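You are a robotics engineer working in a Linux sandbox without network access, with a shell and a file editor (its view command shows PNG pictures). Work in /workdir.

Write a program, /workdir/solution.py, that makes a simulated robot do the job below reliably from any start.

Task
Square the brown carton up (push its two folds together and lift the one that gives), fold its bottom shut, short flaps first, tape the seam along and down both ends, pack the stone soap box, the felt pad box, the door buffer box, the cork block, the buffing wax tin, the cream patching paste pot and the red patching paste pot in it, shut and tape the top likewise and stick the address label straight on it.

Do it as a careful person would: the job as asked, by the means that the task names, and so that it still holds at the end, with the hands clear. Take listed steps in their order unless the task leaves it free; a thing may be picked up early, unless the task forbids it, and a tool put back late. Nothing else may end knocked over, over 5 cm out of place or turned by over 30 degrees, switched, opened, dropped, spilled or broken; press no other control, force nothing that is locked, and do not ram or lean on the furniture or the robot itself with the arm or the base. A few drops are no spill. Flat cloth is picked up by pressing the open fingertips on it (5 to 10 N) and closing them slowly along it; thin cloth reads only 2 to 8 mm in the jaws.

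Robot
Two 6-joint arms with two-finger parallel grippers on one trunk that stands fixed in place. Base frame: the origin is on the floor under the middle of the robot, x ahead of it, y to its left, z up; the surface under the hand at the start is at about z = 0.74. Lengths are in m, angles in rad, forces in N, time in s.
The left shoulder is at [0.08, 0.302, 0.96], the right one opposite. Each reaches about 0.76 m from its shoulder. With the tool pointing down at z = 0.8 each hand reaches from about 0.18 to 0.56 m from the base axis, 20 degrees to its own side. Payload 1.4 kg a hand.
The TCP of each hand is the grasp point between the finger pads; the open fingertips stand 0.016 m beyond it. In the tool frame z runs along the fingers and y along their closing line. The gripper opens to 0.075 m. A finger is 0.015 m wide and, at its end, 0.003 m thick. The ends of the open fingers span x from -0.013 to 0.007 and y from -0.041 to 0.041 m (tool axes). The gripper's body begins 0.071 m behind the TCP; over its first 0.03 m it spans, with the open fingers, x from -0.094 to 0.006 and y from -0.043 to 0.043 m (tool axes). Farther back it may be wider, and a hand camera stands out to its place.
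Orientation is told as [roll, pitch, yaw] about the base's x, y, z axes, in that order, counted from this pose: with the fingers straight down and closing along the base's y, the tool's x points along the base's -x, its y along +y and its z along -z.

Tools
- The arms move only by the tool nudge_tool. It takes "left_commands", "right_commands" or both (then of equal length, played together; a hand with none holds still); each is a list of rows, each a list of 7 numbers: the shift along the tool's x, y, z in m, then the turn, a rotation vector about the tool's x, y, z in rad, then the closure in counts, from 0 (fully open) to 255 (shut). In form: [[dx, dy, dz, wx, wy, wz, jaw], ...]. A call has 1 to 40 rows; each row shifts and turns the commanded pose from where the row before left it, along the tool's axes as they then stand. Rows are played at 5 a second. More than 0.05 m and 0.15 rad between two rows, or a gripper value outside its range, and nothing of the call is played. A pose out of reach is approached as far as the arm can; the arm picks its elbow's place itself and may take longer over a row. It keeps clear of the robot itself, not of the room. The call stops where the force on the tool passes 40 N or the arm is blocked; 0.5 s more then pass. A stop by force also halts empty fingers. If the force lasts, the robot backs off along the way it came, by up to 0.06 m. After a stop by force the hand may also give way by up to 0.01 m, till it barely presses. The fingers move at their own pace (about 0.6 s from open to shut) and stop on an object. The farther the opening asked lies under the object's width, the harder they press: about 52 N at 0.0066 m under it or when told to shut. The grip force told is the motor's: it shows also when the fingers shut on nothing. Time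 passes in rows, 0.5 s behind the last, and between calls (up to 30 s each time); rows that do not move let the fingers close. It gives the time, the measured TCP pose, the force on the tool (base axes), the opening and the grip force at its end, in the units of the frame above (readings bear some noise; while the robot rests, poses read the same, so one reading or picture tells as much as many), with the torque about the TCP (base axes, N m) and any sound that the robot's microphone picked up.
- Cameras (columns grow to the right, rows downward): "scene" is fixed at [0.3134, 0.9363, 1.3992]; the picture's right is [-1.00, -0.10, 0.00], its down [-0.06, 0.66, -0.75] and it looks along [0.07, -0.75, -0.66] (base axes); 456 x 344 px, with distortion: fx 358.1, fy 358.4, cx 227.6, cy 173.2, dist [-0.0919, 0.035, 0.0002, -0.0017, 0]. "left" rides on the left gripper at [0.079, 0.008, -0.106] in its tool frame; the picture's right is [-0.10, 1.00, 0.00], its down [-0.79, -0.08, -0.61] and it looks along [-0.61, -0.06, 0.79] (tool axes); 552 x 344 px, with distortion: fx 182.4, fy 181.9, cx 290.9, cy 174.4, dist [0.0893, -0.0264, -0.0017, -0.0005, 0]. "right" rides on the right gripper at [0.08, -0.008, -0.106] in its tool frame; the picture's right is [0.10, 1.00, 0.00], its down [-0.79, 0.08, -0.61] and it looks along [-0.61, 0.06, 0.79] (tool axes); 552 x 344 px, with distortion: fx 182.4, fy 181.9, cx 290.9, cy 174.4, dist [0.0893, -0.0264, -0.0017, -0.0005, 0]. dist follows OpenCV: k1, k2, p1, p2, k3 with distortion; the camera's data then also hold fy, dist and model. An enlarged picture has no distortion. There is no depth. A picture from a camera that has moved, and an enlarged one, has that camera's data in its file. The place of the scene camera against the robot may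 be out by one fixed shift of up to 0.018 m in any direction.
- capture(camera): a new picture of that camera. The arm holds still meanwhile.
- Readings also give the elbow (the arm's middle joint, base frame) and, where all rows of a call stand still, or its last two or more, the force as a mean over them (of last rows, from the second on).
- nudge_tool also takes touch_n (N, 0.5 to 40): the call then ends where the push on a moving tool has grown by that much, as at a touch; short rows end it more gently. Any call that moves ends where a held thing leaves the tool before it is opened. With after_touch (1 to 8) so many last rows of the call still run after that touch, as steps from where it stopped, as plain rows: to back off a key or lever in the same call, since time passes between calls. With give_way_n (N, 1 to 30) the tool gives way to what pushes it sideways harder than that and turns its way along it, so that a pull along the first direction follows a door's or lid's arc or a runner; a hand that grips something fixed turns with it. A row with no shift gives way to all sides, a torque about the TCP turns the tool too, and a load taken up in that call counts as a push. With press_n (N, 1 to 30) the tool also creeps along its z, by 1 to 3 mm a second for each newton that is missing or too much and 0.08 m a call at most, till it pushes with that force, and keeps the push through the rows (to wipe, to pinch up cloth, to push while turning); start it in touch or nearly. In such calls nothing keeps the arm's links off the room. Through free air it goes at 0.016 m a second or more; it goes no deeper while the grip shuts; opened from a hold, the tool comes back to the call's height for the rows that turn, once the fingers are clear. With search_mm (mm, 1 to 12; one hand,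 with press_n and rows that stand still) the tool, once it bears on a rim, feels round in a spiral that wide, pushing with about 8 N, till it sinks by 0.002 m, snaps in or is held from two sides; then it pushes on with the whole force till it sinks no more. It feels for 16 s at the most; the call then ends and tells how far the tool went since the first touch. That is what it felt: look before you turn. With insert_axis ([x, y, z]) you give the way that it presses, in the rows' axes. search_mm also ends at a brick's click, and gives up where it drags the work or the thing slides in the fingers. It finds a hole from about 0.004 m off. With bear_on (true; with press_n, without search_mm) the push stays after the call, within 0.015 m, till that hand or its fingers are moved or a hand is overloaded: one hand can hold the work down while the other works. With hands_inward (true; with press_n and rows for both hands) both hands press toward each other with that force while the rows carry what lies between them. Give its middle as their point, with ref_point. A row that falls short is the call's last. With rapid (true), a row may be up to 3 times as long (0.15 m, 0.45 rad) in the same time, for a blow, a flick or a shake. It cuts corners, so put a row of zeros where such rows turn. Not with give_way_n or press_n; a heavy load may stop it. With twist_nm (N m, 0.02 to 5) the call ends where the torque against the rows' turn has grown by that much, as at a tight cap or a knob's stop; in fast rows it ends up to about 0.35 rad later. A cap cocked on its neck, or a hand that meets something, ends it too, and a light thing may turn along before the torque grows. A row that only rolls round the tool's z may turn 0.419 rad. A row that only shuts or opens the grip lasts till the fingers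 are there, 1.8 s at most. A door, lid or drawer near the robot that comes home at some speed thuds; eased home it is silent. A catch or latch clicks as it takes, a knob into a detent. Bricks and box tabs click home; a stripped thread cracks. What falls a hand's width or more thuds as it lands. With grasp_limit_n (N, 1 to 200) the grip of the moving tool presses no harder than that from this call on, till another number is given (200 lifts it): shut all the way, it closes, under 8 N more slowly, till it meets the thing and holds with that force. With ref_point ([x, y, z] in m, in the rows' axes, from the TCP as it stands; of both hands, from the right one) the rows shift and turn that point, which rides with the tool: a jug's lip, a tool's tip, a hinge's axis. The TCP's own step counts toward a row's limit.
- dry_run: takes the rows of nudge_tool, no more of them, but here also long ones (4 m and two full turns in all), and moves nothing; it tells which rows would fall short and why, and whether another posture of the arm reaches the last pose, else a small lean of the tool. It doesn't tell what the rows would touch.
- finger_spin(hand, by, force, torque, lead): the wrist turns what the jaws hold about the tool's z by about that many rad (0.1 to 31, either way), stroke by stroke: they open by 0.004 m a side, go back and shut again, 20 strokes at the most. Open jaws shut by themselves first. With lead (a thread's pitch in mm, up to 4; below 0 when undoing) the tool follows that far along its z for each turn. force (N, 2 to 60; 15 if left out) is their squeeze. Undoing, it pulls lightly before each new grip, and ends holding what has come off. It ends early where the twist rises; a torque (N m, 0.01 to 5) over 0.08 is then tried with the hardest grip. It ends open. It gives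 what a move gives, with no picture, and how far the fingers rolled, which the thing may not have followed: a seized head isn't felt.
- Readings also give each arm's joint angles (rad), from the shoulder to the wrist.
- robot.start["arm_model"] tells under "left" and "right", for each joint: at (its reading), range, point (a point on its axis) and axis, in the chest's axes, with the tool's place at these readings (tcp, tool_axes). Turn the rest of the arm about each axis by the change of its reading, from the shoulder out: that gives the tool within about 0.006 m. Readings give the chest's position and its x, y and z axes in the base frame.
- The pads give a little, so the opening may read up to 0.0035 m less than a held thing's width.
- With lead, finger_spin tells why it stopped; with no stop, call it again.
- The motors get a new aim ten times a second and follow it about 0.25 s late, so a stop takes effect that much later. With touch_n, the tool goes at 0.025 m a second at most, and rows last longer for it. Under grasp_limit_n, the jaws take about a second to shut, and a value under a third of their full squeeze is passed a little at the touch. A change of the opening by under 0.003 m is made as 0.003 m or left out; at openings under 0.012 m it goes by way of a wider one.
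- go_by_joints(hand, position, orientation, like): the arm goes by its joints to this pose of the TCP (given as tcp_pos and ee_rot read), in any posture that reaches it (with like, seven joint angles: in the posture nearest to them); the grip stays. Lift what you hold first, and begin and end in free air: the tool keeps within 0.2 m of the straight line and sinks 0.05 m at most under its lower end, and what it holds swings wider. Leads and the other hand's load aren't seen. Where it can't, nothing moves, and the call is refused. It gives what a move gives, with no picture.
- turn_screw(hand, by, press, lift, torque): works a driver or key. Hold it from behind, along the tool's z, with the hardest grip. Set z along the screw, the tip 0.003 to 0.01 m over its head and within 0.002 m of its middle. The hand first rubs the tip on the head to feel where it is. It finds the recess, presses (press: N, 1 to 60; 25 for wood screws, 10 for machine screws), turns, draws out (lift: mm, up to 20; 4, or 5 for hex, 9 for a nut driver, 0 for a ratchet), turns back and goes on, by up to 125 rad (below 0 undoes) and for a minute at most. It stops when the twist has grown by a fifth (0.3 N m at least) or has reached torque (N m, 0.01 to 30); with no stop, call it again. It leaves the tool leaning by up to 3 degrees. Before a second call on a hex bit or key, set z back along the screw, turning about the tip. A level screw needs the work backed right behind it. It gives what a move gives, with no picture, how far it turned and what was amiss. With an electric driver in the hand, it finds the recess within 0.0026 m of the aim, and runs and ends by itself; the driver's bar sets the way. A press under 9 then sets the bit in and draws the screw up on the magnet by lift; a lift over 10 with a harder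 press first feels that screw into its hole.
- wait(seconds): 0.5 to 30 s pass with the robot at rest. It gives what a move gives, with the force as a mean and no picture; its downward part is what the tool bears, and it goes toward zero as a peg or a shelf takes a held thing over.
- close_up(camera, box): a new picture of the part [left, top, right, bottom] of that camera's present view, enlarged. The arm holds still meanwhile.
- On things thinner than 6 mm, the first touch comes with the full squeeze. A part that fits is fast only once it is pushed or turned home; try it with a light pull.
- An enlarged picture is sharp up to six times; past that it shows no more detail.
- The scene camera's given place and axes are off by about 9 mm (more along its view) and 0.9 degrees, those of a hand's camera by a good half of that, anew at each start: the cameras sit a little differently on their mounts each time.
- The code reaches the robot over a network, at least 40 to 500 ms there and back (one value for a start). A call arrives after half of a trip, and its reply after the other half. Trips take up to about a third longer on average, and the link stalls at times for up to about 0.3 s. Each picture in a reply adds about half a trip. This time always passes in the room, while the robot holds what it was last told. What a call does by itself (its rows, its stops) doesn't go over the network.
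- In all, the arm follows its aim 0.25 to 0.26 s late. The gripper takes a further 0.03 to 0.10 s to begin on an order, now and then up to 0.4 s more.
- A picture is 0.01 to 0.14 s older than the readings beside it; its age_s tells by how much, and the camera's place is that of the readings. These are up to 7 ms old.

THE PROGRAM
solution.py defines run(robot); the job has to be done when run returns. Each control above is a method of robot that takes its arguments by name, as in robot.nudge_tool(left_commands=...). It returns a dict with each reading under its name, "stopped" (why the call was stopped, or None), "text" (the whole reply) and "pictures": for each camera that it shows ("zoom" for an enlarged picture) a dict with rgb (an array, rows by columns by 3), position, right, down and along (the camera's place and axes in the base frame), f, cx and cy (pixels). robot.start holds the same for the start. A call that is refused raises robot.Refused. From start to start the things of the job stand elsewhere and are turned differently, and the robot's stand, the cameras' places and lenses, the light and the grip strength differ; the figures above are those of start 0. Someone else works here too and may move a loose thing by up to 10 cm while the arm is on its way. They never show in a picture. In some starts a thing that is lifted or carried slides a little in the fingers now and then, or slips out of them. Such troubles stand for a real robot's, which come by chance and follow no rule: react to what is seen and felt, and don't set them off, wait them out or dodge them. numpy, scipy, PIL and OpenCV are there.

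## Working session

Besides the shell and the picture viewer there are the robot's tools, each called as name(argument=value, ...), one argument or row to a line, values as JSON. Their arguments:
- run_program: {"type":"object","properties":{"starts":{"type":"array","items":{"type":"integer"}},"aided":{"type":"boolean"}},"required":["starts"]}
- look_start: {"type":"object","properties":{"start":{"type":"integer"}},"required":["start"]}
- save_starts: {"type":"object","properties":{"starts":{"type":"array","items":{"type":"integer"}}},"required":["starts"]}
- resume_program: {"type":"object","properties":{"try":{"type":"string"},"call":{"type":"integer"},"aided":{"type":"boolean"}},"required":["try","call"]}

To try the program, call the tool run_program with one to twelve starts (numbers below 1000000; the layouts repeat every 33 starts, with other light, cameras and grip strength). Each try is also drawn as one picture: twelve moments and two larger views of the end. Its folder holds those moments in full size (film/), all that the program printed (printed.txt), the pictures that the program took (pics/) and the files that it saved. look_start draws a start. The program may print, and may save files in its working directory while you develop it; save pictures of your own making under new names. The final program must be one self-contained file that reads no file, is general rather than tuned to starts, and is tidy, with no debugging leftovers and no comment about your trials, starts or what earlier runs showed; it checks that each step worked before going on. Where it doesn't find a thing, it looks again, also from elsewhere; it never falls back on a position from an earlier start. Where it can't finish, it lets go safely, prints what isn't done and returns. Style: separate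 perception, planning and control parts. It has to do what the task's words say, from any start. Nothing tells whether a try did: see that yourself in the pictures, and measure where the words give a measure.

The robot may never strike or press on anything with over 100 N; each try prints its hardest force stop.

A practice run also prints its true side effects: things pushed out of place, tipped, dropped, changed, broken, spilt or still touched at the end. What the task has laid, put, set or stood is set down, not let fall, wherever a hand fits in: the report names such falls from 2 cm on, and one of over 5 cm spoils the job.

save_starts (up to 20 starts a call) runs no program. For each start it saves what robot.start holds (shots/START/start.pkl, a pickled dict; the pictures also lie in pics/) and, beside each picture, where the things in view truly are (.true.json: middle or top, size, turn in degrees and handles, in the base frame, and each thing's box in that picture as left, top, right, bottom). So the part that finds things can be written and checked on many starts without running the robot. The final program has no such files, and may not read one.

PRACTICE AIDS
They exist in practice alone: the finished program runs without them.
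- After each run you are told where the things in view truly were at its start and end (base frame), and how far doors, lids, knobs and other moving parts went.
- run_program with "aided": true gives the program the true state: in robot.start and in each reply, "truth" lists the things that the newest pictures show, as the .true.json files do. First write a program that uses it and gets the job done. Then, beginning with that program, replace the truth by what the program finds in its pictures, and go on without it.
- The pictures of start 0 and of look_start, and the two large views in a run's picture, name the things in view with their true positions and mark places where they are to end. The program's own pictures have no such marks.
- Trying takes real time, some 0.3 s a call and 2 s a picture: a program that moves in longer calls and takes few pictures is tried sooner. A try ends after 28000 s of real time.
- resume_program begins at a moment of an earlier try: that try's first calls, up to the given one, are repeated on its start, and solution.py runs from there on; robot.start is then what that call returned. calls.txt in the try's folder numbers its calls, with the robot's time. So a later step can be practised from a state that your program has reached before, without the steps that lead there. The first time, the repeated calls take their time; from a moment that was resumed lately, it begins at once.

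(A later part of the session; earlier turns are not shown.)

```bash
cd /workdir; cat src/40_eyes.py
```

```text
# How colours stand against the bench's: logs of (brightness, red over green, green over blue), and their spreads.
COLOURS = {
    'bench': ((0, 0, 0), (0.2, 0.04, 0.055)),
    'card': ((-0.22, 0.11, 0.145), (0.25, 0.035, 0.04)),
    'orange': ((-0.3, 0.33, 0.56), (0.35, 0.08, 0.13)),
    'red': ((-1.08, 1.07, -0.08), (0.35, 0.2, 0.12)),
    'paper': ((0.28, -0.15, -0.25), (0.2, 0.04, 0.05)),
    'blue': ((-0.2, -0.57, -0.47), (0.35, 0.18, 0.12)),
    'green': ((-0.2, -0.46, 0.33), (0.35, 0.14, 0.17)),
    'white': ((0.24, -0.12, -0.21), (0.2, 0.035, 0.045)),
    'cork': ((-0.3, 0.04, -0.04), (0.35, 0.07, 0.08)),
    'yellow': ((0.08, 0.03, 0.58), (0.25, 0.06, 0.14)),
    'cream': ((0.26, -0.11, -0.16), (0.2, 0.035, 0.045)),
    'clay': ((-0.66, 0.61, 0.04), (0.3, 0.14, 0.1)),
}
DIRECTIONS = 8
PLAIN_EDGE = 0.12        # what an edge's strength is taken for where it can't be seen


def tones(view, blur):
    return np.log(cv2.GaussianBlur(view.rgb.astype(np.float32), (0, 0), blur) + 10)


class Sight:
    """A hand picture made ready for matching: its edges by direction, its colours, and what the robot hides of it."""

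    def __init__(self, view, bench_tone):
        self.view, self.bench_tone = view, bench_tone
        dark = cv2.dilate((~lit(view)).astype(np.uint8), np.ones((7, 7), np.uint8))
        hull = hand_hull(view.opening)[1:]
        own = self.shadow_of(view.tool[0] + hull[:, :3] @ view.tool[1].T, hull[:, 3] + 0.004)
        self.clear = 1 - (own & dark | self.shadow_of(*view.other_arm))
        self.clear[[0, -1]], self.clear[:, [0, -1]] = 0, 0
        tone = tones(view, 0.7)
        across, down = (cv2.Sobel(tone, cv2.CV_32F, *order, scale=1 / 8) for order in ((1, 0), (0, 1)))
        xx, xy, yy = (across * across).mean(2), (across * down).mean(2), (down * down).mean(2)
        steep = [np.sqrt(np.maximum(xx * sind(way) ** 2 - 2 * xy * sind(way) * cosd(way) + yy * cosd(way) ** 2, 0))
                 for way in np.arange(DIRECTIONS) * 180 / DIRECTIONS]
        strengths = [np.maximum(steep[i] - steep[i - DIRECTIONS // 2], 0) for i in range(DIRECTIONS)]
        self.edges = np.vstack([255 * np.where(self.clear, strength / (strength + 0.03), PLAIN_EDGE)
                                for strength in strengths]).astype(np.uint8)
        self.likenesses = {}

    def shadow_of(self, middles, radii):
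        """The pixels that these balls cover."""
        rows, columns = self.view.rgb.shape[:2]
        grid = np.stack(np.meshgrid(np.arange(2, columns, 4), np.arange(2, rows, 4)), -1)
        rays = self.view.local_rays(grid) @ self.view.axes.T
        offsets = middles - self.view.position
        along = rays @ offsets.T / np.linalg.norm(rays, axis=1)[:, None]
        covered = ((along > 0) & ((offsets ** 2).sum(1) - along ** 2 < radii ** 2)).any(1)
        return cv2.resize(covered.reshape(grid.shape[:2]).astype(np.uint8), (columns, rows), interpolation=cv2.INTER_NEAREST)

    def colours(self, blur=1.0):
        red, green, blue = cv2.split(tones(self.view, blur) - self.bench_tone)
        return np.dstack([green, red - green, green - blue])

    def likeness(self, colour):
        """For each pixel, from 0 to 255, how like this colour it is."""
        if colour not in self.likenesses:
            middle, spread = np.float32(COLOURS[colour])
            off = (((self.colours(2.5 if colour == 'cork' else 1.0) - middle) / spread) ** 2).sum(2)
            likeness = self.clear / (1 + (off / 4) ** 2)
            if colour == 'cork':
                speckle = cv2.GaussianBlur(np.abs(tones(self.view, 0.6) - tones(self.view, 1.5))[..., 1], (0, 0), 2.5)
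                likeness = likeness * np.clip((speckle - 0.025) / 0.04, 0, 1)
            self.likenesses[colour] = (255 * likeness).astype(np.uint8)
        return self.likenesses[colour]

    def sharpness(self, points):
        """Pixels per millimetre on a level face at these points; zero where they are hidden or seen too flatly."""
        rays = points - self.view.position
        steepness = -rays[..., 2] / np.linalg.norm(rays, axis=-1)
        scale = self.view.lens[0, 0] / 1000 / np.maximum(rays @ self.view.axes[:, 2], 0.05)
        return self.view.sample(points, self.clear) * np.where(steepness > 0.4, scale * steepness, 0)


class Shape:
    """A thing's faces and edges in its own axes (far, left, z), as points to look for in pictures."""

    def __init__(self, spacing):
        self.spacing = spacing
        self.triangles, self.edges, self.patches, self.around = [], [], {}, []

    def edge(self, a, b):
        count = max(1, round(norm(b - a) / self.spacing))
        self.edges += [(a + (b - a) * (i + 0.5) / count, unit(b - a)) for i in range(count)]

    def face(self, corners, colour=None, edges=None):
        """A flat convex face. Its edges are numbered by their first corners; all show unless some are given."""
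        corners = np.asarray(corners, float)
        middle, following = corners.mean(0), np.roll(corners, -1, 0)
        self.triangles += [(corners[0], a, b) for a, b in zip(corners[1:-1], corners[2:])]
        for i in range(len(corners)) if edges is None else edges:
            self.edge(corners[i], following[i])
        if colour:
            rim = np.vstack([corners, (corners + following) / 2])[::1 + len(corners) // 8]
            self.patches.setdefault(colour, []).extend([*(middle + 0.8 * (rim - middle)), *(middle + 0.45 * (rim - middle))[::2]])
        return self

    def prism(self, outline, low, high, colour, margin=0.007):
        """An upright solid on an outline of (far, left) corners, with nothing of its colour for a margin round it."""
        foot, top = (np.column_stack([outline, np.full(len(outline), z)]) for z in (low, high))
        boxy = len(outline) == 4
        self.face(top, colour)
        for i in range(len(outline)):
            self.face([foot[i - 1], foot[i], top[i], top[i - 1]], edges=(0, 1) if boxy else (0,))
            outward = unit(top[i - 1] + top[i] - 2 * top.mean(0)) * margin
            self.around += [(colour, level[i - 1] + (level[i] - level[i - 1]) * part + outward)
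                            for level in (foot, top) for part in ((0.15, 0.5, 0.85) if boxy else (0.5,))]
        return self

    def first_hits(self, eye, points):
        """How far toward each point, as a part of the way, the line of sight first meets the thing."""
        a, b, c = np.array(self.triangles).transpose(1, 0, 2) - eye
        rays, normals = points - eye, np.cross(b - a, c - a)
        sides = np.sign([rays @ np.cross(p, q).T for p, q in ((a, b), (b, c), (c, a))])
        parts = (a * normals).sum(1) / (rays @ normals.T + 1e-15)
        return np.where((np.abs(sides.sum(0)) == 3) & (parts > 0), parts, np.inf).min(1)

    def seen_from(self, eye):
        """What shows from there: points of edges with their directions, and (colour, points on it, points beside it)."""
        def showing(points):
            return (1 - self.first_hits(eye, points)) * np.linalg.norm(points - eye, axis=1) < 0.002

        edges = np.array(self.edges)
        patches = []
        for colour, points in self.patches.items():
            points, beside = np.array(points), np.array([point for like, point in self.around if like == colour]).reshape(-1, 3)
            patches.append((colour, points[showing(points)], beside[np.isinf(self.first_hits(eye, beside))]))
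        return edges[showing(edges[:, 0])], patches


def rectangle(far, left, half_far, half_left):
    return np.array([far, left]) + np.array([[1, 1], [-1, 1], [-1, -1], [1, -1]]) * [half_far, half_left]


def circle(radius):
    return np.array([heading(turn)[:2] for turn in range(0, 360, 18)]) * radius * 1.008


class Match:
    """How well a shape fits some pictures, at places near a first guess."""

    def __init__(self, shape, sights, place):
        self.place = place
        self.radius = max(np.hypot(point[0], point[1]) for point, _ in shape.edges)
        self.parts = []
        for sight in sights:
            eye = about_z(-rad(place.yaw)) @ (sight.view.position - at_height(place.centre, 0))
            self.parts.append((sight, *shape.seen_from(eye)))

    def scores(self, shifts, yaw, blur):
        """For each shift: the strength of its edges, the fit of its colours, and the part of its edges in view."""
        turn, total = about_z(rad(yaw)).T, np.zeros((3, len(shifts)))
        for sight, edges, patches in self.parts:
            view, (rows, columns) = sight.view, sight.clear.shape
            middles = (at_height(self.place.centre, 0) + shifts - view.position) @ view.axes

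            def sampled(image, points, layers=0):
                pixels = np.clip(view.pixels(middles[:, None] + points @ turn @ view.axes), 0, [columns - 1, rows - 1])
                pixels[..., 1] += layers * rows
                return cv2.remap(image, pixels.astype(np.float32), None, cv2.INTER_LINEAR).mean(1) if len(points) else 0

            ends = [view.pixels(middles.mean(0) + (edges[:, 0] + edges[:, 1] * step) @ turn @ view.axes) for step in (0, 0.002)]
            ways = np.round(np.arctan2(*(ends[1] - ends[0]).T[::-1]) / np.pi * DIRECTIONS) % DIRECTIONS
            total[0] += sampled(blur(sight), edges[:, 0], ways) / 255
            for colour, on, beside in patches:
                total[1] += (sampled(sight.likeness(colour), on) - sampled(sight.likeness(colour), beside)) / 255 / len(patches)
            total[2] += sampled(sight.clear, edges[:, 0])
        return total / len(self.parts)

    def best(self, reach, swing, step):
        """The best place within reach and swing (degrees), tried in steps of that length."""
        grid = np.arange(-np.ceil(reach / step), np.ceil(reach / step) + 1) * step
        shifts = np.array([(x, y, 0) for x in grid for y in grid if np.hypot(x, y) <= reach + step])
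        count = int(np.ceil(rad(swing) * self.radius / step))
        yaws = self.place.yaw + np.linspace(-swing, swing, 2 * count + 1)
        blurred = {}

        def blur(sight):
            if sight not in blurred:
                pixels = step * sight.view.lens[0, 0] / norm(sight.view.position - self.place.centre)
                blurred[sight] = cv2.GaussianBlur(sight.edges, (0, 0), max(0.8, 0.45 * pixels))
            return blurred[sight]

        scores = np.array([self.scores(shifts, yaw, blur) for yaw in yaws])
        i, k = np.unravel_index(np.argmax(scores[:, 0] + 0.5 * scores[:, 1]), (len(yaws), len(shifts)))
        return Found(Place(self.place.centre + shifts[k], yaws[i]), *scores[i, :, k])


class Found:
    """Where a shape fits best, and how well, counting only what is in view."""

    def __init__(self, place, edges, colours, in_view):
        self.place, self.in_view = place, in_view
        self.edges = (edges - PLAIN_EDGE * (1 - in_view)) / max(in_view, 0.3)
        self.colours = colours / max(in_view, 0.3)
        self.score = self.edges + 0.5 * self.colours


def fit(shape, sights, place, reach, swing):
    """Coarse to fine, the best place of a shape within reach and swing (degrees) of a guess."""
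    step = min(reach / 4, 0.006)
    while True:
        match = Match(shape, sights, place)
        found = match.best(reach, swing, step)
        if step < 0.0008:
            return found
        place, reach, swing, step = found.place, 1.5 * step, min(swing, np.degrees(2 * step / match.radius)), step / 2.5


def clearest(sights, point, count):
    """The pictures that show the surroundings of a point best."""
    points = point + np.array([[heading(turn) * 0.035 for turn in range(0, 360, 45)]])
    sharpness = [sight.sharpness(points).mean() * (sight.sharpness(points) > 0).mean() ** 2 for sight in sights]
    return [sights[i] for i in np.argsort(sharpness)[::-1][:count] if sharpness[i] > 0.25 * max(sharpness)]


def colour_chart(sights, colour, chart, z):
    """How like a colour each cell of the chart is at that height, and whether it was seen at all."""
    points = chart.points(z)
    total, weights = np.zeros((2, *chart.shape))
    for sight in sights:
        weight = sight.sharpness(points)
        total += weight * sight.view.sample(points, sight.likeness(colour)) / 255
        weights += weight
    return total / np.maximum(weights, 1e-3), weights > 0


def bench_tone(views):
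    """The bench's usual colour in these pictures of one camera, taken from its sides, where the carton isn't."""
    points = Chart((0.3, 0.7), (-0.55, 0.55), 0.006).points(BENCH)
    seen = [view.sample(points, tones(view, 1))[(view.sample(points, lit(view).astype(np.uint8)) > 0) & (np.abs(points[..., 1]) > 0.25) &
                                                (np.linalg.norm(points - view.position, axis=2) < 2 * (view.position[2] - BENCH))]
            for view in views]
    return np.median(np.vstack(seen), 0).astype(np.float32)


class Figure:
    """What is looked for: a shape, and the level patch of one colour that gives it away."""

    def __init__(self, shape, colour, patch, z, swing):
        self.shape, self.colour, self.patch, self.z, self.swing = shape, colour, patch, z, swing

    def guesses(self, sights, chart, yaw, count):
        """The places on a chart where such a patch stands out most."""
        likeness = colour_chart(sights, self.colour, chart, self.z)[0].astype(np.float32)
        radius = np.linalg.norm(self.patch, axis=1).max()
        half = int(1.3 * radius / chart.cell) + 2
        yaws = yaw + np.arange(-self.swing, self.swing + 1, 7.5) if len(self.patch) == 4 else [yaw]
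        contrasts = []
        for turn in yaws:
            corners = -(self.patch @ about_z(rad(turn))[:2, :2].T)[:, ::-1] / chart.cell
            inside, all_round = (cv2.fillConvexPoly(np.zeros((2 * half + 1,) * 2, np.float32),
                                                    np.int32(16 * (half + corners * grown)), 1, shift=4) for grown in (0.92, 1.28))
            ring = all_round - inside
            contrasts.append(cv2.filter2D(likeness, -1, inside / inside.sum() - ring / ring.sum(), borderType=cv2.BORDER_CONSTANT))
        most = np.max(contrasts, 0)
        rows, columns = np.nonzero((most == cv2.dilate(most, np.ones((half, half)))) & (most > max(0.04, 0.3 * most.max())))
        return [Place(chart.place(columns[i], rows[i], BENCH), yaws[np.argmax(contrasts, 0)[rows[i], columns[i]]])
                for i in np.argsort(-most[rows, columns])[:count]]

    def candidates(self, sights, chart, yaw=0.0, count=6):
        swing = min(self.swing, 12) if len(self.patch) == 4 else self.swing
        found = [fit(self.shape, clearest(sights, at_height(guess.centre, self.z), 6), guess, 3 * chart.cell, swing)
                 for guess in self.guesses(sights, chart, yaw, count)]
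        return sorted(found, key=lambda one: -one.score)


def block_figure(outline, low, high, colour, swing, spacing, margin=0.007):
    return Figure(Shape(spacing).prism(outline, low, high, colour, margin), colour, outline, high, swing)


def label_figure(z):
    return block_figure(rectangle(0, 0, LABEL_LENGTH / 2, LABEL_WIDTH / 2), z - 0.0002, z, 'paper', 75, 0.012)


def gun_figure():
    shape = Shape(0.014).prism(circle(ROLL), BENCH + 0.005, ROLL_TOP, 'orange')
    shape.patches['orange'] = [at_height(point, ROLL_TOP) for point in circle((ROLL + HUB) / 2)]
    shape.face([at_height(point, ROLL_TOP + 0.002) for point in circle(HUB)], 'red')
    shape.prism(rectangle(-0.126, HANDLE_LEFT, 0.064, 0.0115), HANDLE_HEIGHT - 0.008, HANDLE_HEIGHT + 0.017, 'red', 0.009)
    return Figure(shape, 'red', circle(HUB), ROLL_TOP, 60)


FIGURES = {good.name: block_figure(circle(good.width / 2) if good.round else rectangle(0, 0, good.length / 2, good.width / 2),
                                   BENCH, BENCH + good.height, good.colour, 0 if good.round else 90, 0.008) for good in GOODS}
FIGURES['flat'] = block_figure(rectangle(0, 0, WALL / 2 + FLAP, (FLAT_LEFT - FLAT_RIGHT) / 2), BENCH + 0.003, BENCH + 0.007,
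                               'card', 60, 0.02, 0.012)
FIGURES['gun'], FIGURES['label'] = gun_figure(), label_figure(FEEDER_TOP)


class Eyes:
    def __init__(self, rig):
        self.rig = rig
```

```bash
cd /workdir; cat src/20_control.py src/30_calibration.py
```

```text
# ======================================================================================================================
# Control
# ======================================================================================================================

FRICTION_LAG = rad([0.25, 0.15, 0.3, 0.7, 0.55, 0.55])      # how far each motor trails its aim,
LOAD_LAG = rad([0.05, 0.08, 0.1, 0.1, 0.1, 0.1])            # and how much more for each N m that it bears
MOTOR_STIFFNESS = np.array([80, 80, 80, 10, 10, 10.0])      # N m / rad
FULL_GRIP = 200


class Trouble(Exception):
    """A step that didn't work and couldn't be put right."""


class View:
    """One picture with its camera's lens and place."""

    def __init__(self, picture, camera):
        self.camera = camera
        self.rgb = np.ascontiguousarray(picture['rgb'])
        self.position = np.array(picture['position'], float)
        u, _, v = np.linalg.svd(np.array([picture['right'], picture['down'], picture['along']], float).T)
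        self.axes = u @ v
        self.lens = np.array([[picture['f'], 0, picture['cx']], [0, picture.get('fy', picture['f']), picture['cy']],
                              [0, 0, 1.0]])
        self.distortion = np.array(picture.get('dist', np.zeros(5)), float)
        self.joints = self.loads = self.opening = self.tool = self.other_arm = None

    def pixels(self, local):
        depth = np.maximum(local[..., 2], 1e-4)
        x, y = local[..., 0] / depth, local[..., 1] / depth
        r2 = np.minimum(x * x + y * y, 3.6)
        k1, k2, p1, p2, k3 = self.distortion
        gain = 1 + r2 * (k1 + r2 * (k2 + r2 * k3))
        u = x * gain + 2 * p1 * x * y + p2 * (r2 + 2 * x * x)
        v = y * gain + p1 * (r2 + 2 * y * y) + 2 * p2 * x * y
        return np.stack([self.lens[0, 0] * u + self.lens[0, 2], self.lens[1, 1] * v + self.lens[1, 2]], -1)

    def project(self, points):
        return self.pixels((np.asarray(points, float) - self.position) @ self.axes)

    def local_rays(self, pixels):
        pixels = np.asarray(pixels, float).reshape(-1, 1, 2)
        flat = cv2.undistortPointsIter(pixels, self.lens, self.distortion, None, None, (3, 30, 1e-8)).reshape(-1, 2)
        return np.column_stack([flat, np.ones(len(flat))])

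    def on_level(self, pixels, z):
        rays = self.local_rays(pixels) @ self.axes.T
        return self.position + rays * ((z - self.position[2]) / rays[:, 2])[:, None]

    def sample(self, points, image=None, smooth=cv2.INTER_LINEAR):
        """The picture (or an image of its size) at a 2-D array of points of the room; zero outside the view."""
        pixels = self.project(points).astype(np.float32)
        pixels[(points - self.position) @ self.axes[:, 2] < 0.01] = -10
        return cv2.remap(self.rgb if image is None else image, pixels[..., 0], pixels[..., 1], smooth)


class Arm:
    """One arm: how its readings differ from the truth, and what it was last told."""

    def __init__(self, hand, start):
        self.hand = hand
        self.offset = np.zeros(6)
        self.give = rad([0.0, 0.02, 0.17, 0.08, 0.0, 0.12])
        self.play = np.zeros(6)
        self.aim = self.read_pose(start)
        camera = View(start['pictures'][hand], hand)
        self.mount = self.aim[1].T @ (camera.position - self.aim[0]), self.aim[1].T @ camera.axes
        self.goal = self.aim
        self.lag, self.trim = np.zeros(6), np.zeros(6)
        self.opening = OPEN
        self.push, self.push_point = ZERO, TIP
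        self.carried = []

    def read_pose(self, reply):
        axes = Rotation.from_euler('xyz', reply[self.hand + '_ee_rot']).as_matrix() @ DOWN
        return np.array(reply[self.hand + '_tcp_pos'], float), axes

    def read_joints(self, reply):
        return (solve_arm(self.hand, self.read_pose(reply))[0] + np.delete(reply[self.hand + '_joint angles'], 2)) / 2

    def loads(self):
        return [(self.push, self.push_point)] + self.carried

    def bending(self, q, loads):
        """True joint angles less the read ones, the moment on each joint, and the loads' share of the motors' torque."""
        weight, exerted = joint_torques(self.hand, q, loads)
        moment = weight - exerted
        return self.offset + self.give * moment + self.play * np.tanh(moment / 0.05), moment, exerted

    def true_pose(self, q, loads):
        return chain(self.hand, q + self.bending(q, loads)[0])[2]

    def place_camera(self, view):
        view.tool = position, axes = self.true_pose(view.joints, view.loads)
        view.position, view.axes = position + axes @ self.mount[0], axes @ self.mount[1]

    def row_to(self, pose):
        """The nudge_tool row that brings the tool to a true pose, allowing for sag, friction and the loads."""
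        q = solve_arm(self.hand, pose)[0]
        self.lag = np.clip(self.lag + (q - solve_arm(self.hand, self.goal)[0]) / 0.003, -1, 1)
        bending, moment, exerted = self.bending(q, self.loads())
        aim = q - bending + self.lag * (FRICTION_LAG + LOAD_LAG * np.abs(moment)) + self.trim + exerted / MOTOR_STIFFNESS
        position, axes = chain(self.hand, np.clip(aim, LIMITS[:, 0] + 0.015, LIMITS[:, 1] - 0.015))[2]
        shift, turn = self.aim[1].T @ (position - self.aim[0]), rotvec(self.aim[1].T @ axes)
        part = min(1.0, 0.0495 / (norm(shift) + 1e-9), 0.149 / (norm(turn) + 1e-9))
        shift, turn = shift * part, turn * part
        self.aim = self.aim[0] + self.aim[1] @ shift, self.aim[1] @ turned(turn)
        self.goal = pose
        return [*map(float, shift), *map(float, turn), int(np.clip(round(255 * (1 - self.opening / OPEN)), 0, 255))]


def swing_poses(hand, start, goal, step, turn):
    """Through free air: the TCP goes straight while the wrist turns the way that its joints allow."""
    first, last = solve_arm(hand, start)[0], solve_arm(hand, goal)[0]

    def at(part):
        by_joints = chain(hand, first + (last - first) * part)[2]
        straight = start[0] + (goal[0] - start[0]) * part
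        for blend in (1.0, 0.66, 0.33):
            found = by_joints[0] + (straight - by_joints[0]) * blend, by_joints[1]
            if reach_margin(hand, found) > 0.04:
                return found
        return by_joints

    marks = [start] + [at(part) for part in np.linspace(0, 1, 13)[1:-1]] + [goal]
    cost = np.cumsum([0] + [max(norm(b[0] - a[0]) / step, angle_between(a[1], b[1]) / turn, 1e-6)
                            for a, b in zip(marks, marks[1:])])
    rows = int(np.ceil(cost[-1]))
    places = np.interp(np.arange(1, rows + 1) / rows * cost[-1], cost, np.arange(len(marks)))
    lower = np.minimum(places.astype(int), len(marks) - 2)
    return [between(marks[i], marks[i + 1], place - i) for i, place in zip(lower, places)]


class Path:
    """A way for one hand, row by row; each row is (pose, opening, push)."""

    def __init__(self, arm):
        self.hand = arm.hand
        self.pose, self.opening, self.push = arm.goal, arm.opening, arm.push
        self.rows = []

    def through(self, poses, opening=None, push=None):
        """Rows at these poses, over which the push changes evenly; a new opening is asked for at once."""
        first = self.push
        self.opening = self.opening if opening is None else opening
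        self.push = first if push is None else np.asarray(push, float)
        for i, pose in enumerate(poses):
            self.rows.append((pose, self.opening, first + (self.push - first) * (i + 1) / len(poses)))
        self.pose = poses[-1]
        return self

    def line(self, pose, step=0.03, turn=0.11, rows=1, **changes):
        pose = np.asarray(pose[0], float), pose[1]
        rows = max(rows, int(np.ceil(norm(pose[0] - self.pose[0]) / step)),
                   int(np.ceil(angle_between(pose[1], self.pose[1]) / turn)))
        return self.through([between(self.pose, pose, (i + 1) / rows) for i in range(rows)], **changes)

    def by(self, shift, **options):
        return self.line(shifted(self.pose, shift), **options)

    def hold(self, rows=1, **changes):
        return self.through([self.pose] * rows, **changes)

    def swing(self, pose, step=0.04, **changes):
        return self.through(swing_poses(self.hand, self.pose, (np.asarray(pose[0], float), pose[1]), step, 0.135), **changes)


class Rig:
    """The robot, spoken to in true poses."""

    def __init__(self, robot):
        self.robot = robot
        self.reply = robot.start
        self.arms = {hand: Arm(hand, robot.start) for hand in HANDS}
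        self.lenses = {camera: View(picture, camera) for camera, picture in robot.start['pictures'].items()}
        self.stop = None

    def call(self, tool, **arguments):
        reply = getattr(self.robot, tool)(**arguments)
        if 'left_tcp_pos' in reply:
            self.reply = reply
        return reply

    def pose(self, hand):
        arm = self.arms[hand]
        return arm.true_pose(arm.read_joints(self.reply), arm.loads())

    def tip(self, hand):
        position, axes = self.pose(hand)
        return position + axes @ TIP

    def miss(self, hand):
        """Where the fingertips are, less where they are meant to be."""
        goal = self.arms[hand].goal
        return self.tip(hand) - goal[0] - goal[1] @ TIP

    def width(self, hand):
        return self.reply[hand + '_gripper_width']

    def path(self, hand):
        return Path(self.arms[hand])

    def play(self, *paths, **options):
        """Play the paths together. Returns False where they were cut short, with the reason in self.stop."""
        self.stop = None
        length = max(len(path.rows) for path in paths) + 1
        calls = int(np.ceil(length / 40))
        for rows in np.array_split(np.arange(length), calls):
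            commands = {}
            for path in paths:
                arm = self.arms[path.hand]
                commands[path.hand + '_commands'] = out = []
                for i in rows:
                    pose, arm.opening, arm.push = path.rows[min(i, len(path.rows) - 1)]
                    out.append(arm.row_to(pose))
            reply = self.call('nudge_tool', **commands, **options)
            short = [text for key, text in reply.items() if 'out of reach' in key]
            if reply['stopped'] or short:
                self.stop = reply['stopped'] or 'out of reach: ' + str(short[0])
                for path in paths:
                    self.start_afresh(path.hand)
                return False
        return True

    def start_afresh(self, hand):
        """After a call that was cut short, the robot's aim is where the hand stands."""
        arm = self.arms[hand]
        arm.aim, arm.push = arm.read_pose(self.reply), ZERO
        arm.lag, arm.trim = np.zeros(6), np.zeros(6)
        arm.goal = self.pose(hand)

    def settle(self, *hands, tolerance=0.002, tries=2):
        """In free air: correct what is left between the pose asked for and the pose read."""
        for _ in range(tries):
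            off = [hand for hand in hands if norm(self.miss(hand)) > tolerance]
            if not off:
                return
            for hand in off:
                arm = self.arms[hand]
                error = solve_arm(hand, arm.goal)[0] - solve_arm(hand, self.pose(hand))[0]
                large = np.abs(error) > 0.002
                arm.trim = arm.trim + np.where(large & (np.sign(error) * arm.lag > 0.9), 0.8 * error, 0)
                arm.lag = np.where(large, np.sign(error), arm.lag)
            self.play(*[self.path(hand).hold() for hand in off])

    def wait(self, seconds):
        self.call('wait', seconds=seconds)

    def look(self, camera, box=None):
        """A new picture, or an enlarged part [left, top, right, bottom] of the camera's view."""
        if box is None:
            view = View(self.call('capture', camera=camera)['pictures'][camera], camera)
        else:
            view = View(self.call('close_up', camera=camera, box=[int(v) for v in box])['pictures']['zoom'], camera)
        if camera in HANDS:
            arm = self.arms[camera]
            view.joints, view.loads, view.opening = arm.read_joints(self.reply), arm.loads(), self.width(camera)
            other = HANDS[camera == 'left']
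            view.other_arm = arm_balls(other, self.pose(other), hand_hull(self.width(other)))
            arm.place_camera(view)
        return view


# ======================================================================================================================
# Perception
# ======================================================================================================================

FINGER_BOX = [200, 110, 380, 222]                # the part of a hand picture that holds the fingertips
FINGER_MARK = np.array([0.0058, 0.003, 0.016])    # what shows as a finger's end, from its pad's face (tool axes)


class Chart:
    """A level grid for pictures seen from straight above: rows run toward the robot, columns to its right."""

    def __init__(self, xs, ys, cell):
        self.x, self.y, self.cell = xs[1], ys[1], cell
        self.shape = int((xs[1] - xs[0]) / cell), int((ys[1] - ys[0]) / cell)

    def place(self, column, row, z):
        return np.stack(np.broadcast_arrays(self.x - row * self.cell, self.y - column * self.cell, z), -1)

    def points(self, z):
        rows, columns = np.indices(self.shape)
        return self.place(columns, rows, z)

    def cells(self, points):
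        points = np.asarray(points, float)
        return np.stack([self.y - points[..., 1], self.x - points[..., 0]], -1) / self.cell


def lit(view):
    """The pixels that aren't the black of the fingers or of the label feeder."""
    value = cv2.GaussianBlur(view.rgb.max(2), (0, 0), 1)
    return value > 0.5 * np.percentile(value, 75)


class Grain:
    """Spots of the bench's grain in one hand picture: their places as first guessed, their looks and their rays."""

    def __init__(self, view):
        reach = 1.3 * (view.position[2] - BENCH)
        x, y = view.position[:2]
        chart = Chart((max(0.2, x - reach), min(0.85, x + reach)), (y - reach, y + reach), 0.001)
        points = chart.points(BENCH)
        clear = cv2.erode(lit(view).astype(np.uint8), np.ones((7, 7), np.uint8), borderValue=0)
        mask = view.sample(points, clear) * (np.hypot(points[..., 0] - x, points[..., 1] - y) < reach)
        image = view.sample(points, np.ascontiguousarray(view.rgb[..., 2]), cv2.INTER_CUBIC)
        sift = cv2.SIFT_create(contrastThreshold=0.015)
        spots = {spot.pt: cv2.KeyPoint(*spot.pt, spot.size, 0, spot.response, spot.octave)
                 for spot in sift.detect(image, mask) if spot.size < 20}
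        spots, self.looks = sift.compute(image, list(spots.values()))
        places = np.array([chart.place(spot.pt[0] - 0.25, spot.pt[1] - 0.25, BENCH) for spot in spots]).reshape(-1, 3)
        self.view, self.rays = view, (places - view.position) @ view.axes

    def places(self):
        rays = self.rays @ self.view.axes.T
        return (self.view.position + rays * (BENCH - self.view.position[2]) / rays[:, 2:])[:, :2]

    def shared_with(self, other, within):
        """The rays, in both pictures, of well spread spots that both show; None if there are too few."""
        if min(len(self.rays), len(other.rays)) < 12:
            return None
        here, there = self.places(), other.places()
        apart = cdist(here, there)
        mine, theirs = np.flatnonzero(apart.min(1) < within), np.flatnonzero(apart.min(0) < 0.06)
        if min(len(mine), len(theirs)) < 12:
            return None
        apart, a, b = apart[np.ix_(mine, theirs)], self.looks[mine], other.looks[theirs]
        unlike = np.where(apart < max(within, 0.03), (a ** 2).sum(1)[:, None] + (b ** 2).sum(1) - 2 * a @ b.T, 1e8)
        best, second = np.partition(unlike, 1, axis=1)[:, :2].T
        choice = unlike.argmin(1)
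        good = np.flatnonzero((best < 0.6 * second) & (best < 280 ** 2) & (apart[np.arange(len(mine)), choice] < within))
        good = good[np.argsort(best[good])]
        good = good[np.unique(np.round(here[mine[good]] / 0.02), axis=0, return_index=True)[1]]
        mine, theirs = mine[good], theirs[choice[good]]
        if len(mine) >= 8 and within > 0.01:
            fits = cv2.findHomography(here[mine], there[theirs], cv2.RANSAC, 0.0012)[1]
            kept = np.flatnonzero(fits) if fits is not None else []
            mine, theirs = mine[kept], theirs[kept]
        return (self.rays[mine], other.rays[theirs]) if len(mine) >= 8 else None


def finger_ends(view):
    """(tool point, ray) for each fingertip that stands clear in an enlarged picture of FINGER_BOX."""
    value = cv2.GaussianBlur(view.rgb.max(2).astype(np.float32), (0, 0), 0.7)
    found = []
    for side in (-1, 1) if view.opening > 0.01 else (0,):
        mark = FINGER_MARK * [1, side, 1] + Y * side * view.opening / 2
        position, axes = view.tool
        column, row = view.project(position + axes @ mark).round().astype(int)
        top, left = max(row - 45, 0), max(column - 45, 0)
        patch = value[top:row + 60, left:column + 46]
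        dark = patch < np.percentile(patch, 8) + 0.3 * (np.percentile(patch, 70) - np.percentile(patch, 8))
        parts = cv2.connectedComponents(dark.astype(np.uint8), connectivity=4)[1]
        if not parts[-1].any():
            continue
        rows, columns = np.nonzero(parts == np.bincount(parts[-1][parts[-1] > 0]).argmax())
        end = rows <= rows.min() + 3
        if rows.min() > 2 and np.ptp(columns[end]) < 22 and np.ptp(columns[rows <= rows.min() + 15]) < 34:
            found.append((mark, view.local_rays([left + columns[end].mean(), top + rows.min()])[0]))
    return found


class Calibration:
    """Finds how the arms truly stand: pictures taken from many postures have to agree on the bench's grain."""

    # For each arm: joint offsets, give under load, play, and the camera's shift and turn on its mount.
    SPREAD = np.concatenate([rad([3.0] * 6), rad([0.01, 0.03, 0.15, 0.12, 0.3, 0.06]), rad([0.01] + [0.1] * 5),
                             [0.007, 0.003, 0.008], rad([0.6] * 3)])
    POSTURE_SPREAD = rad(0.15)

    def __init__(self, arms):
        self.arms = arms
        self.views, self.grains, self.pairs, self.marks = [], [], [], []
        self.moved = np.zeros(48)

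    def add(self, view):
        self.views.append(view)
        self.grains.append(Grain(view))

    def add_fingers(self, view):
        ends = finger_ends(view)
        self.marks += [(view.camera, mark, ray) for mark, ray in ends]
        return len(ends)

    def camera(self, view, own):
        """A picture's camera pose, and its motion (shift at the origin, turn) for each unknown that bears on it."""
        arm = self.arms[view.camera]
        weight, exerted = joint_torques(arm.hand, view.joints, view.loads)
        pivots, joint_axes, (tcp, axes) = chain(arm.hand, view.joints + arm.bending(view.joints, view.loads)[0] + own)
        position = tcp + axes @ arm.mount[0]
        joints = np.vstack([np.cross(pivots, joint_axes).T, joint_axes.T])
        mount = np.block([[axes, np.cross(position, axes.T).T], [np.zeros((3, 3)), axes]])
        moment = weight - exerted
        motion = np.hstack([joints, joints * moment, joints * np.tanh(moment / 0.05), mount, joints])
        return position, axes @ arm.mount[1], motion

    @staticmethod
    def on_bench(camera, rays):
        position, axes, motion = camera
        rays = rays @ axes.T
        rays = rays / rays[:, 2:]
        points = position + rays * (BENCH - position[2])
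        shifts = motion[None, :3] + np.cross(motion[3:].T[None], points[:, None]).transpose(0, 2, 1)
        return points[:, :2], shifts[:, :2] - rays[:, :2, None] * shifts[:, 2:]

    def solve(self):
        """Sets the arms' models. Returns the usual gap left between two pictures of one spot."""
        own = np.zeros((len(self.views), 6))
        for within, rounds in ((0.09, 10), (0.005, 5), (0.003, 4)):
            pairs = [(i, j, self.grains[i].shared_with(self.grains[j], within))
                     for i, j in itertools.combinations(range(len(self.views)), 2)]
            self.pairs = [(i, j, *shared) for i, j, shared in pairs if shared]
            if not self.pairs:
                return np.inf
            gap = self.adjust(own, within / 3, rounds)
        return gap

    def adjust(self, own, first_gap, rounds):
        count = len(self.views)
        spread = np.concatenate([self.SPREAD, self.SPREAD, np.full(6 * count, self.POSTURE_SPREAD)])
        columns = [np.r_[24 * HANDS.index(view.camera) + np.arange(24), 48 + 6 * i + np.arange(6)]
                   for i, view in enumerate(self.views)]
        for step in range(rounds):
            normal = np.diag(1 / spread ** 2)
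            pull = np.concatenate([self.moved, own.ravel()]) / spread ** 2
            cameras = [self.camera(view, own[i]) for i, view in enumerate(self.views)]
            gaps = []
            for i, j, rays_i, rays_j in self.pairs:
                (a, motion_a), (b, motion_b) = self.on_bench(cameras[i], rays_i), self.on_bench(cameras[j], rays_j)
                gaps.append(np.linalg.norm(a - b, axis=1))
                scale = max(0.0006, first_gap * 0.55 ** step)
                trust = 1 / (0.0012 * (1 + (gaps[-1] / scale) ** 2)) * min(1.0, 0.004 / scale)
                rows = (np.concatenate([motion_a, -motion_b], 2) * trust[:, None, None]).reshape(-1, 60)
                used = np.concatenate([columns[i], columns[j]])
                np.add.at(normal, np.ix_(used, used), rows.T @ rows)
                np.add.at(pull, used, rows.T @ ((a - b) * trust[:, None]).ravel())
            for hand, mark, ray in self.marks:
                position, axes = self.arms[hand].mount
                way = unit(axes @ ray)
                across = np.eye(3) - np.outer(way, way)
                gap = across @ (position - mark)
                rows = np.hstack([across, np.cross(np.eye(3), way).T * (way @ (mark - position))])
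                trust = 1 / (0.0003 ** 2 * (1 + (scale < 0.003) * (norm(gap) / 0.001) ** 2))
                used = 24 * HANDS.index(hand) + np.arange(18, 24)
                normal[np.ix_(used, used)] += trust * rows.T @ rows
                pull[used] += trust * rows.T @ gap
            change = -np.linalg.solve(normal, pull)
            self.moved += change[:48]
            own += change[48:].reshape(-1, 6)
            for hand, part in zip(HANDS, change[:48].reshape(2, 24)):
                arm = self.arms[hand]
                arm.offset, arm.give, arm.play = arm.offset + part[:6], arm.give + part[6:12], arm.play + part[12:18]
                arm.mount = arm.mount[0] + part[18:21], turned(part[21:]) @ arm.mount[1]
        for i, view in enumerate(self.views):
            view.position, view.axes = self.camera(view, own[i])[:2]
            shift, turn = self.arms[view.camera].mount
            view.tool = view.position - view.axes @ turn.T @ shift, view.axes @ turn.T
        return float(np.median(np.concatenate(gaps)))
```

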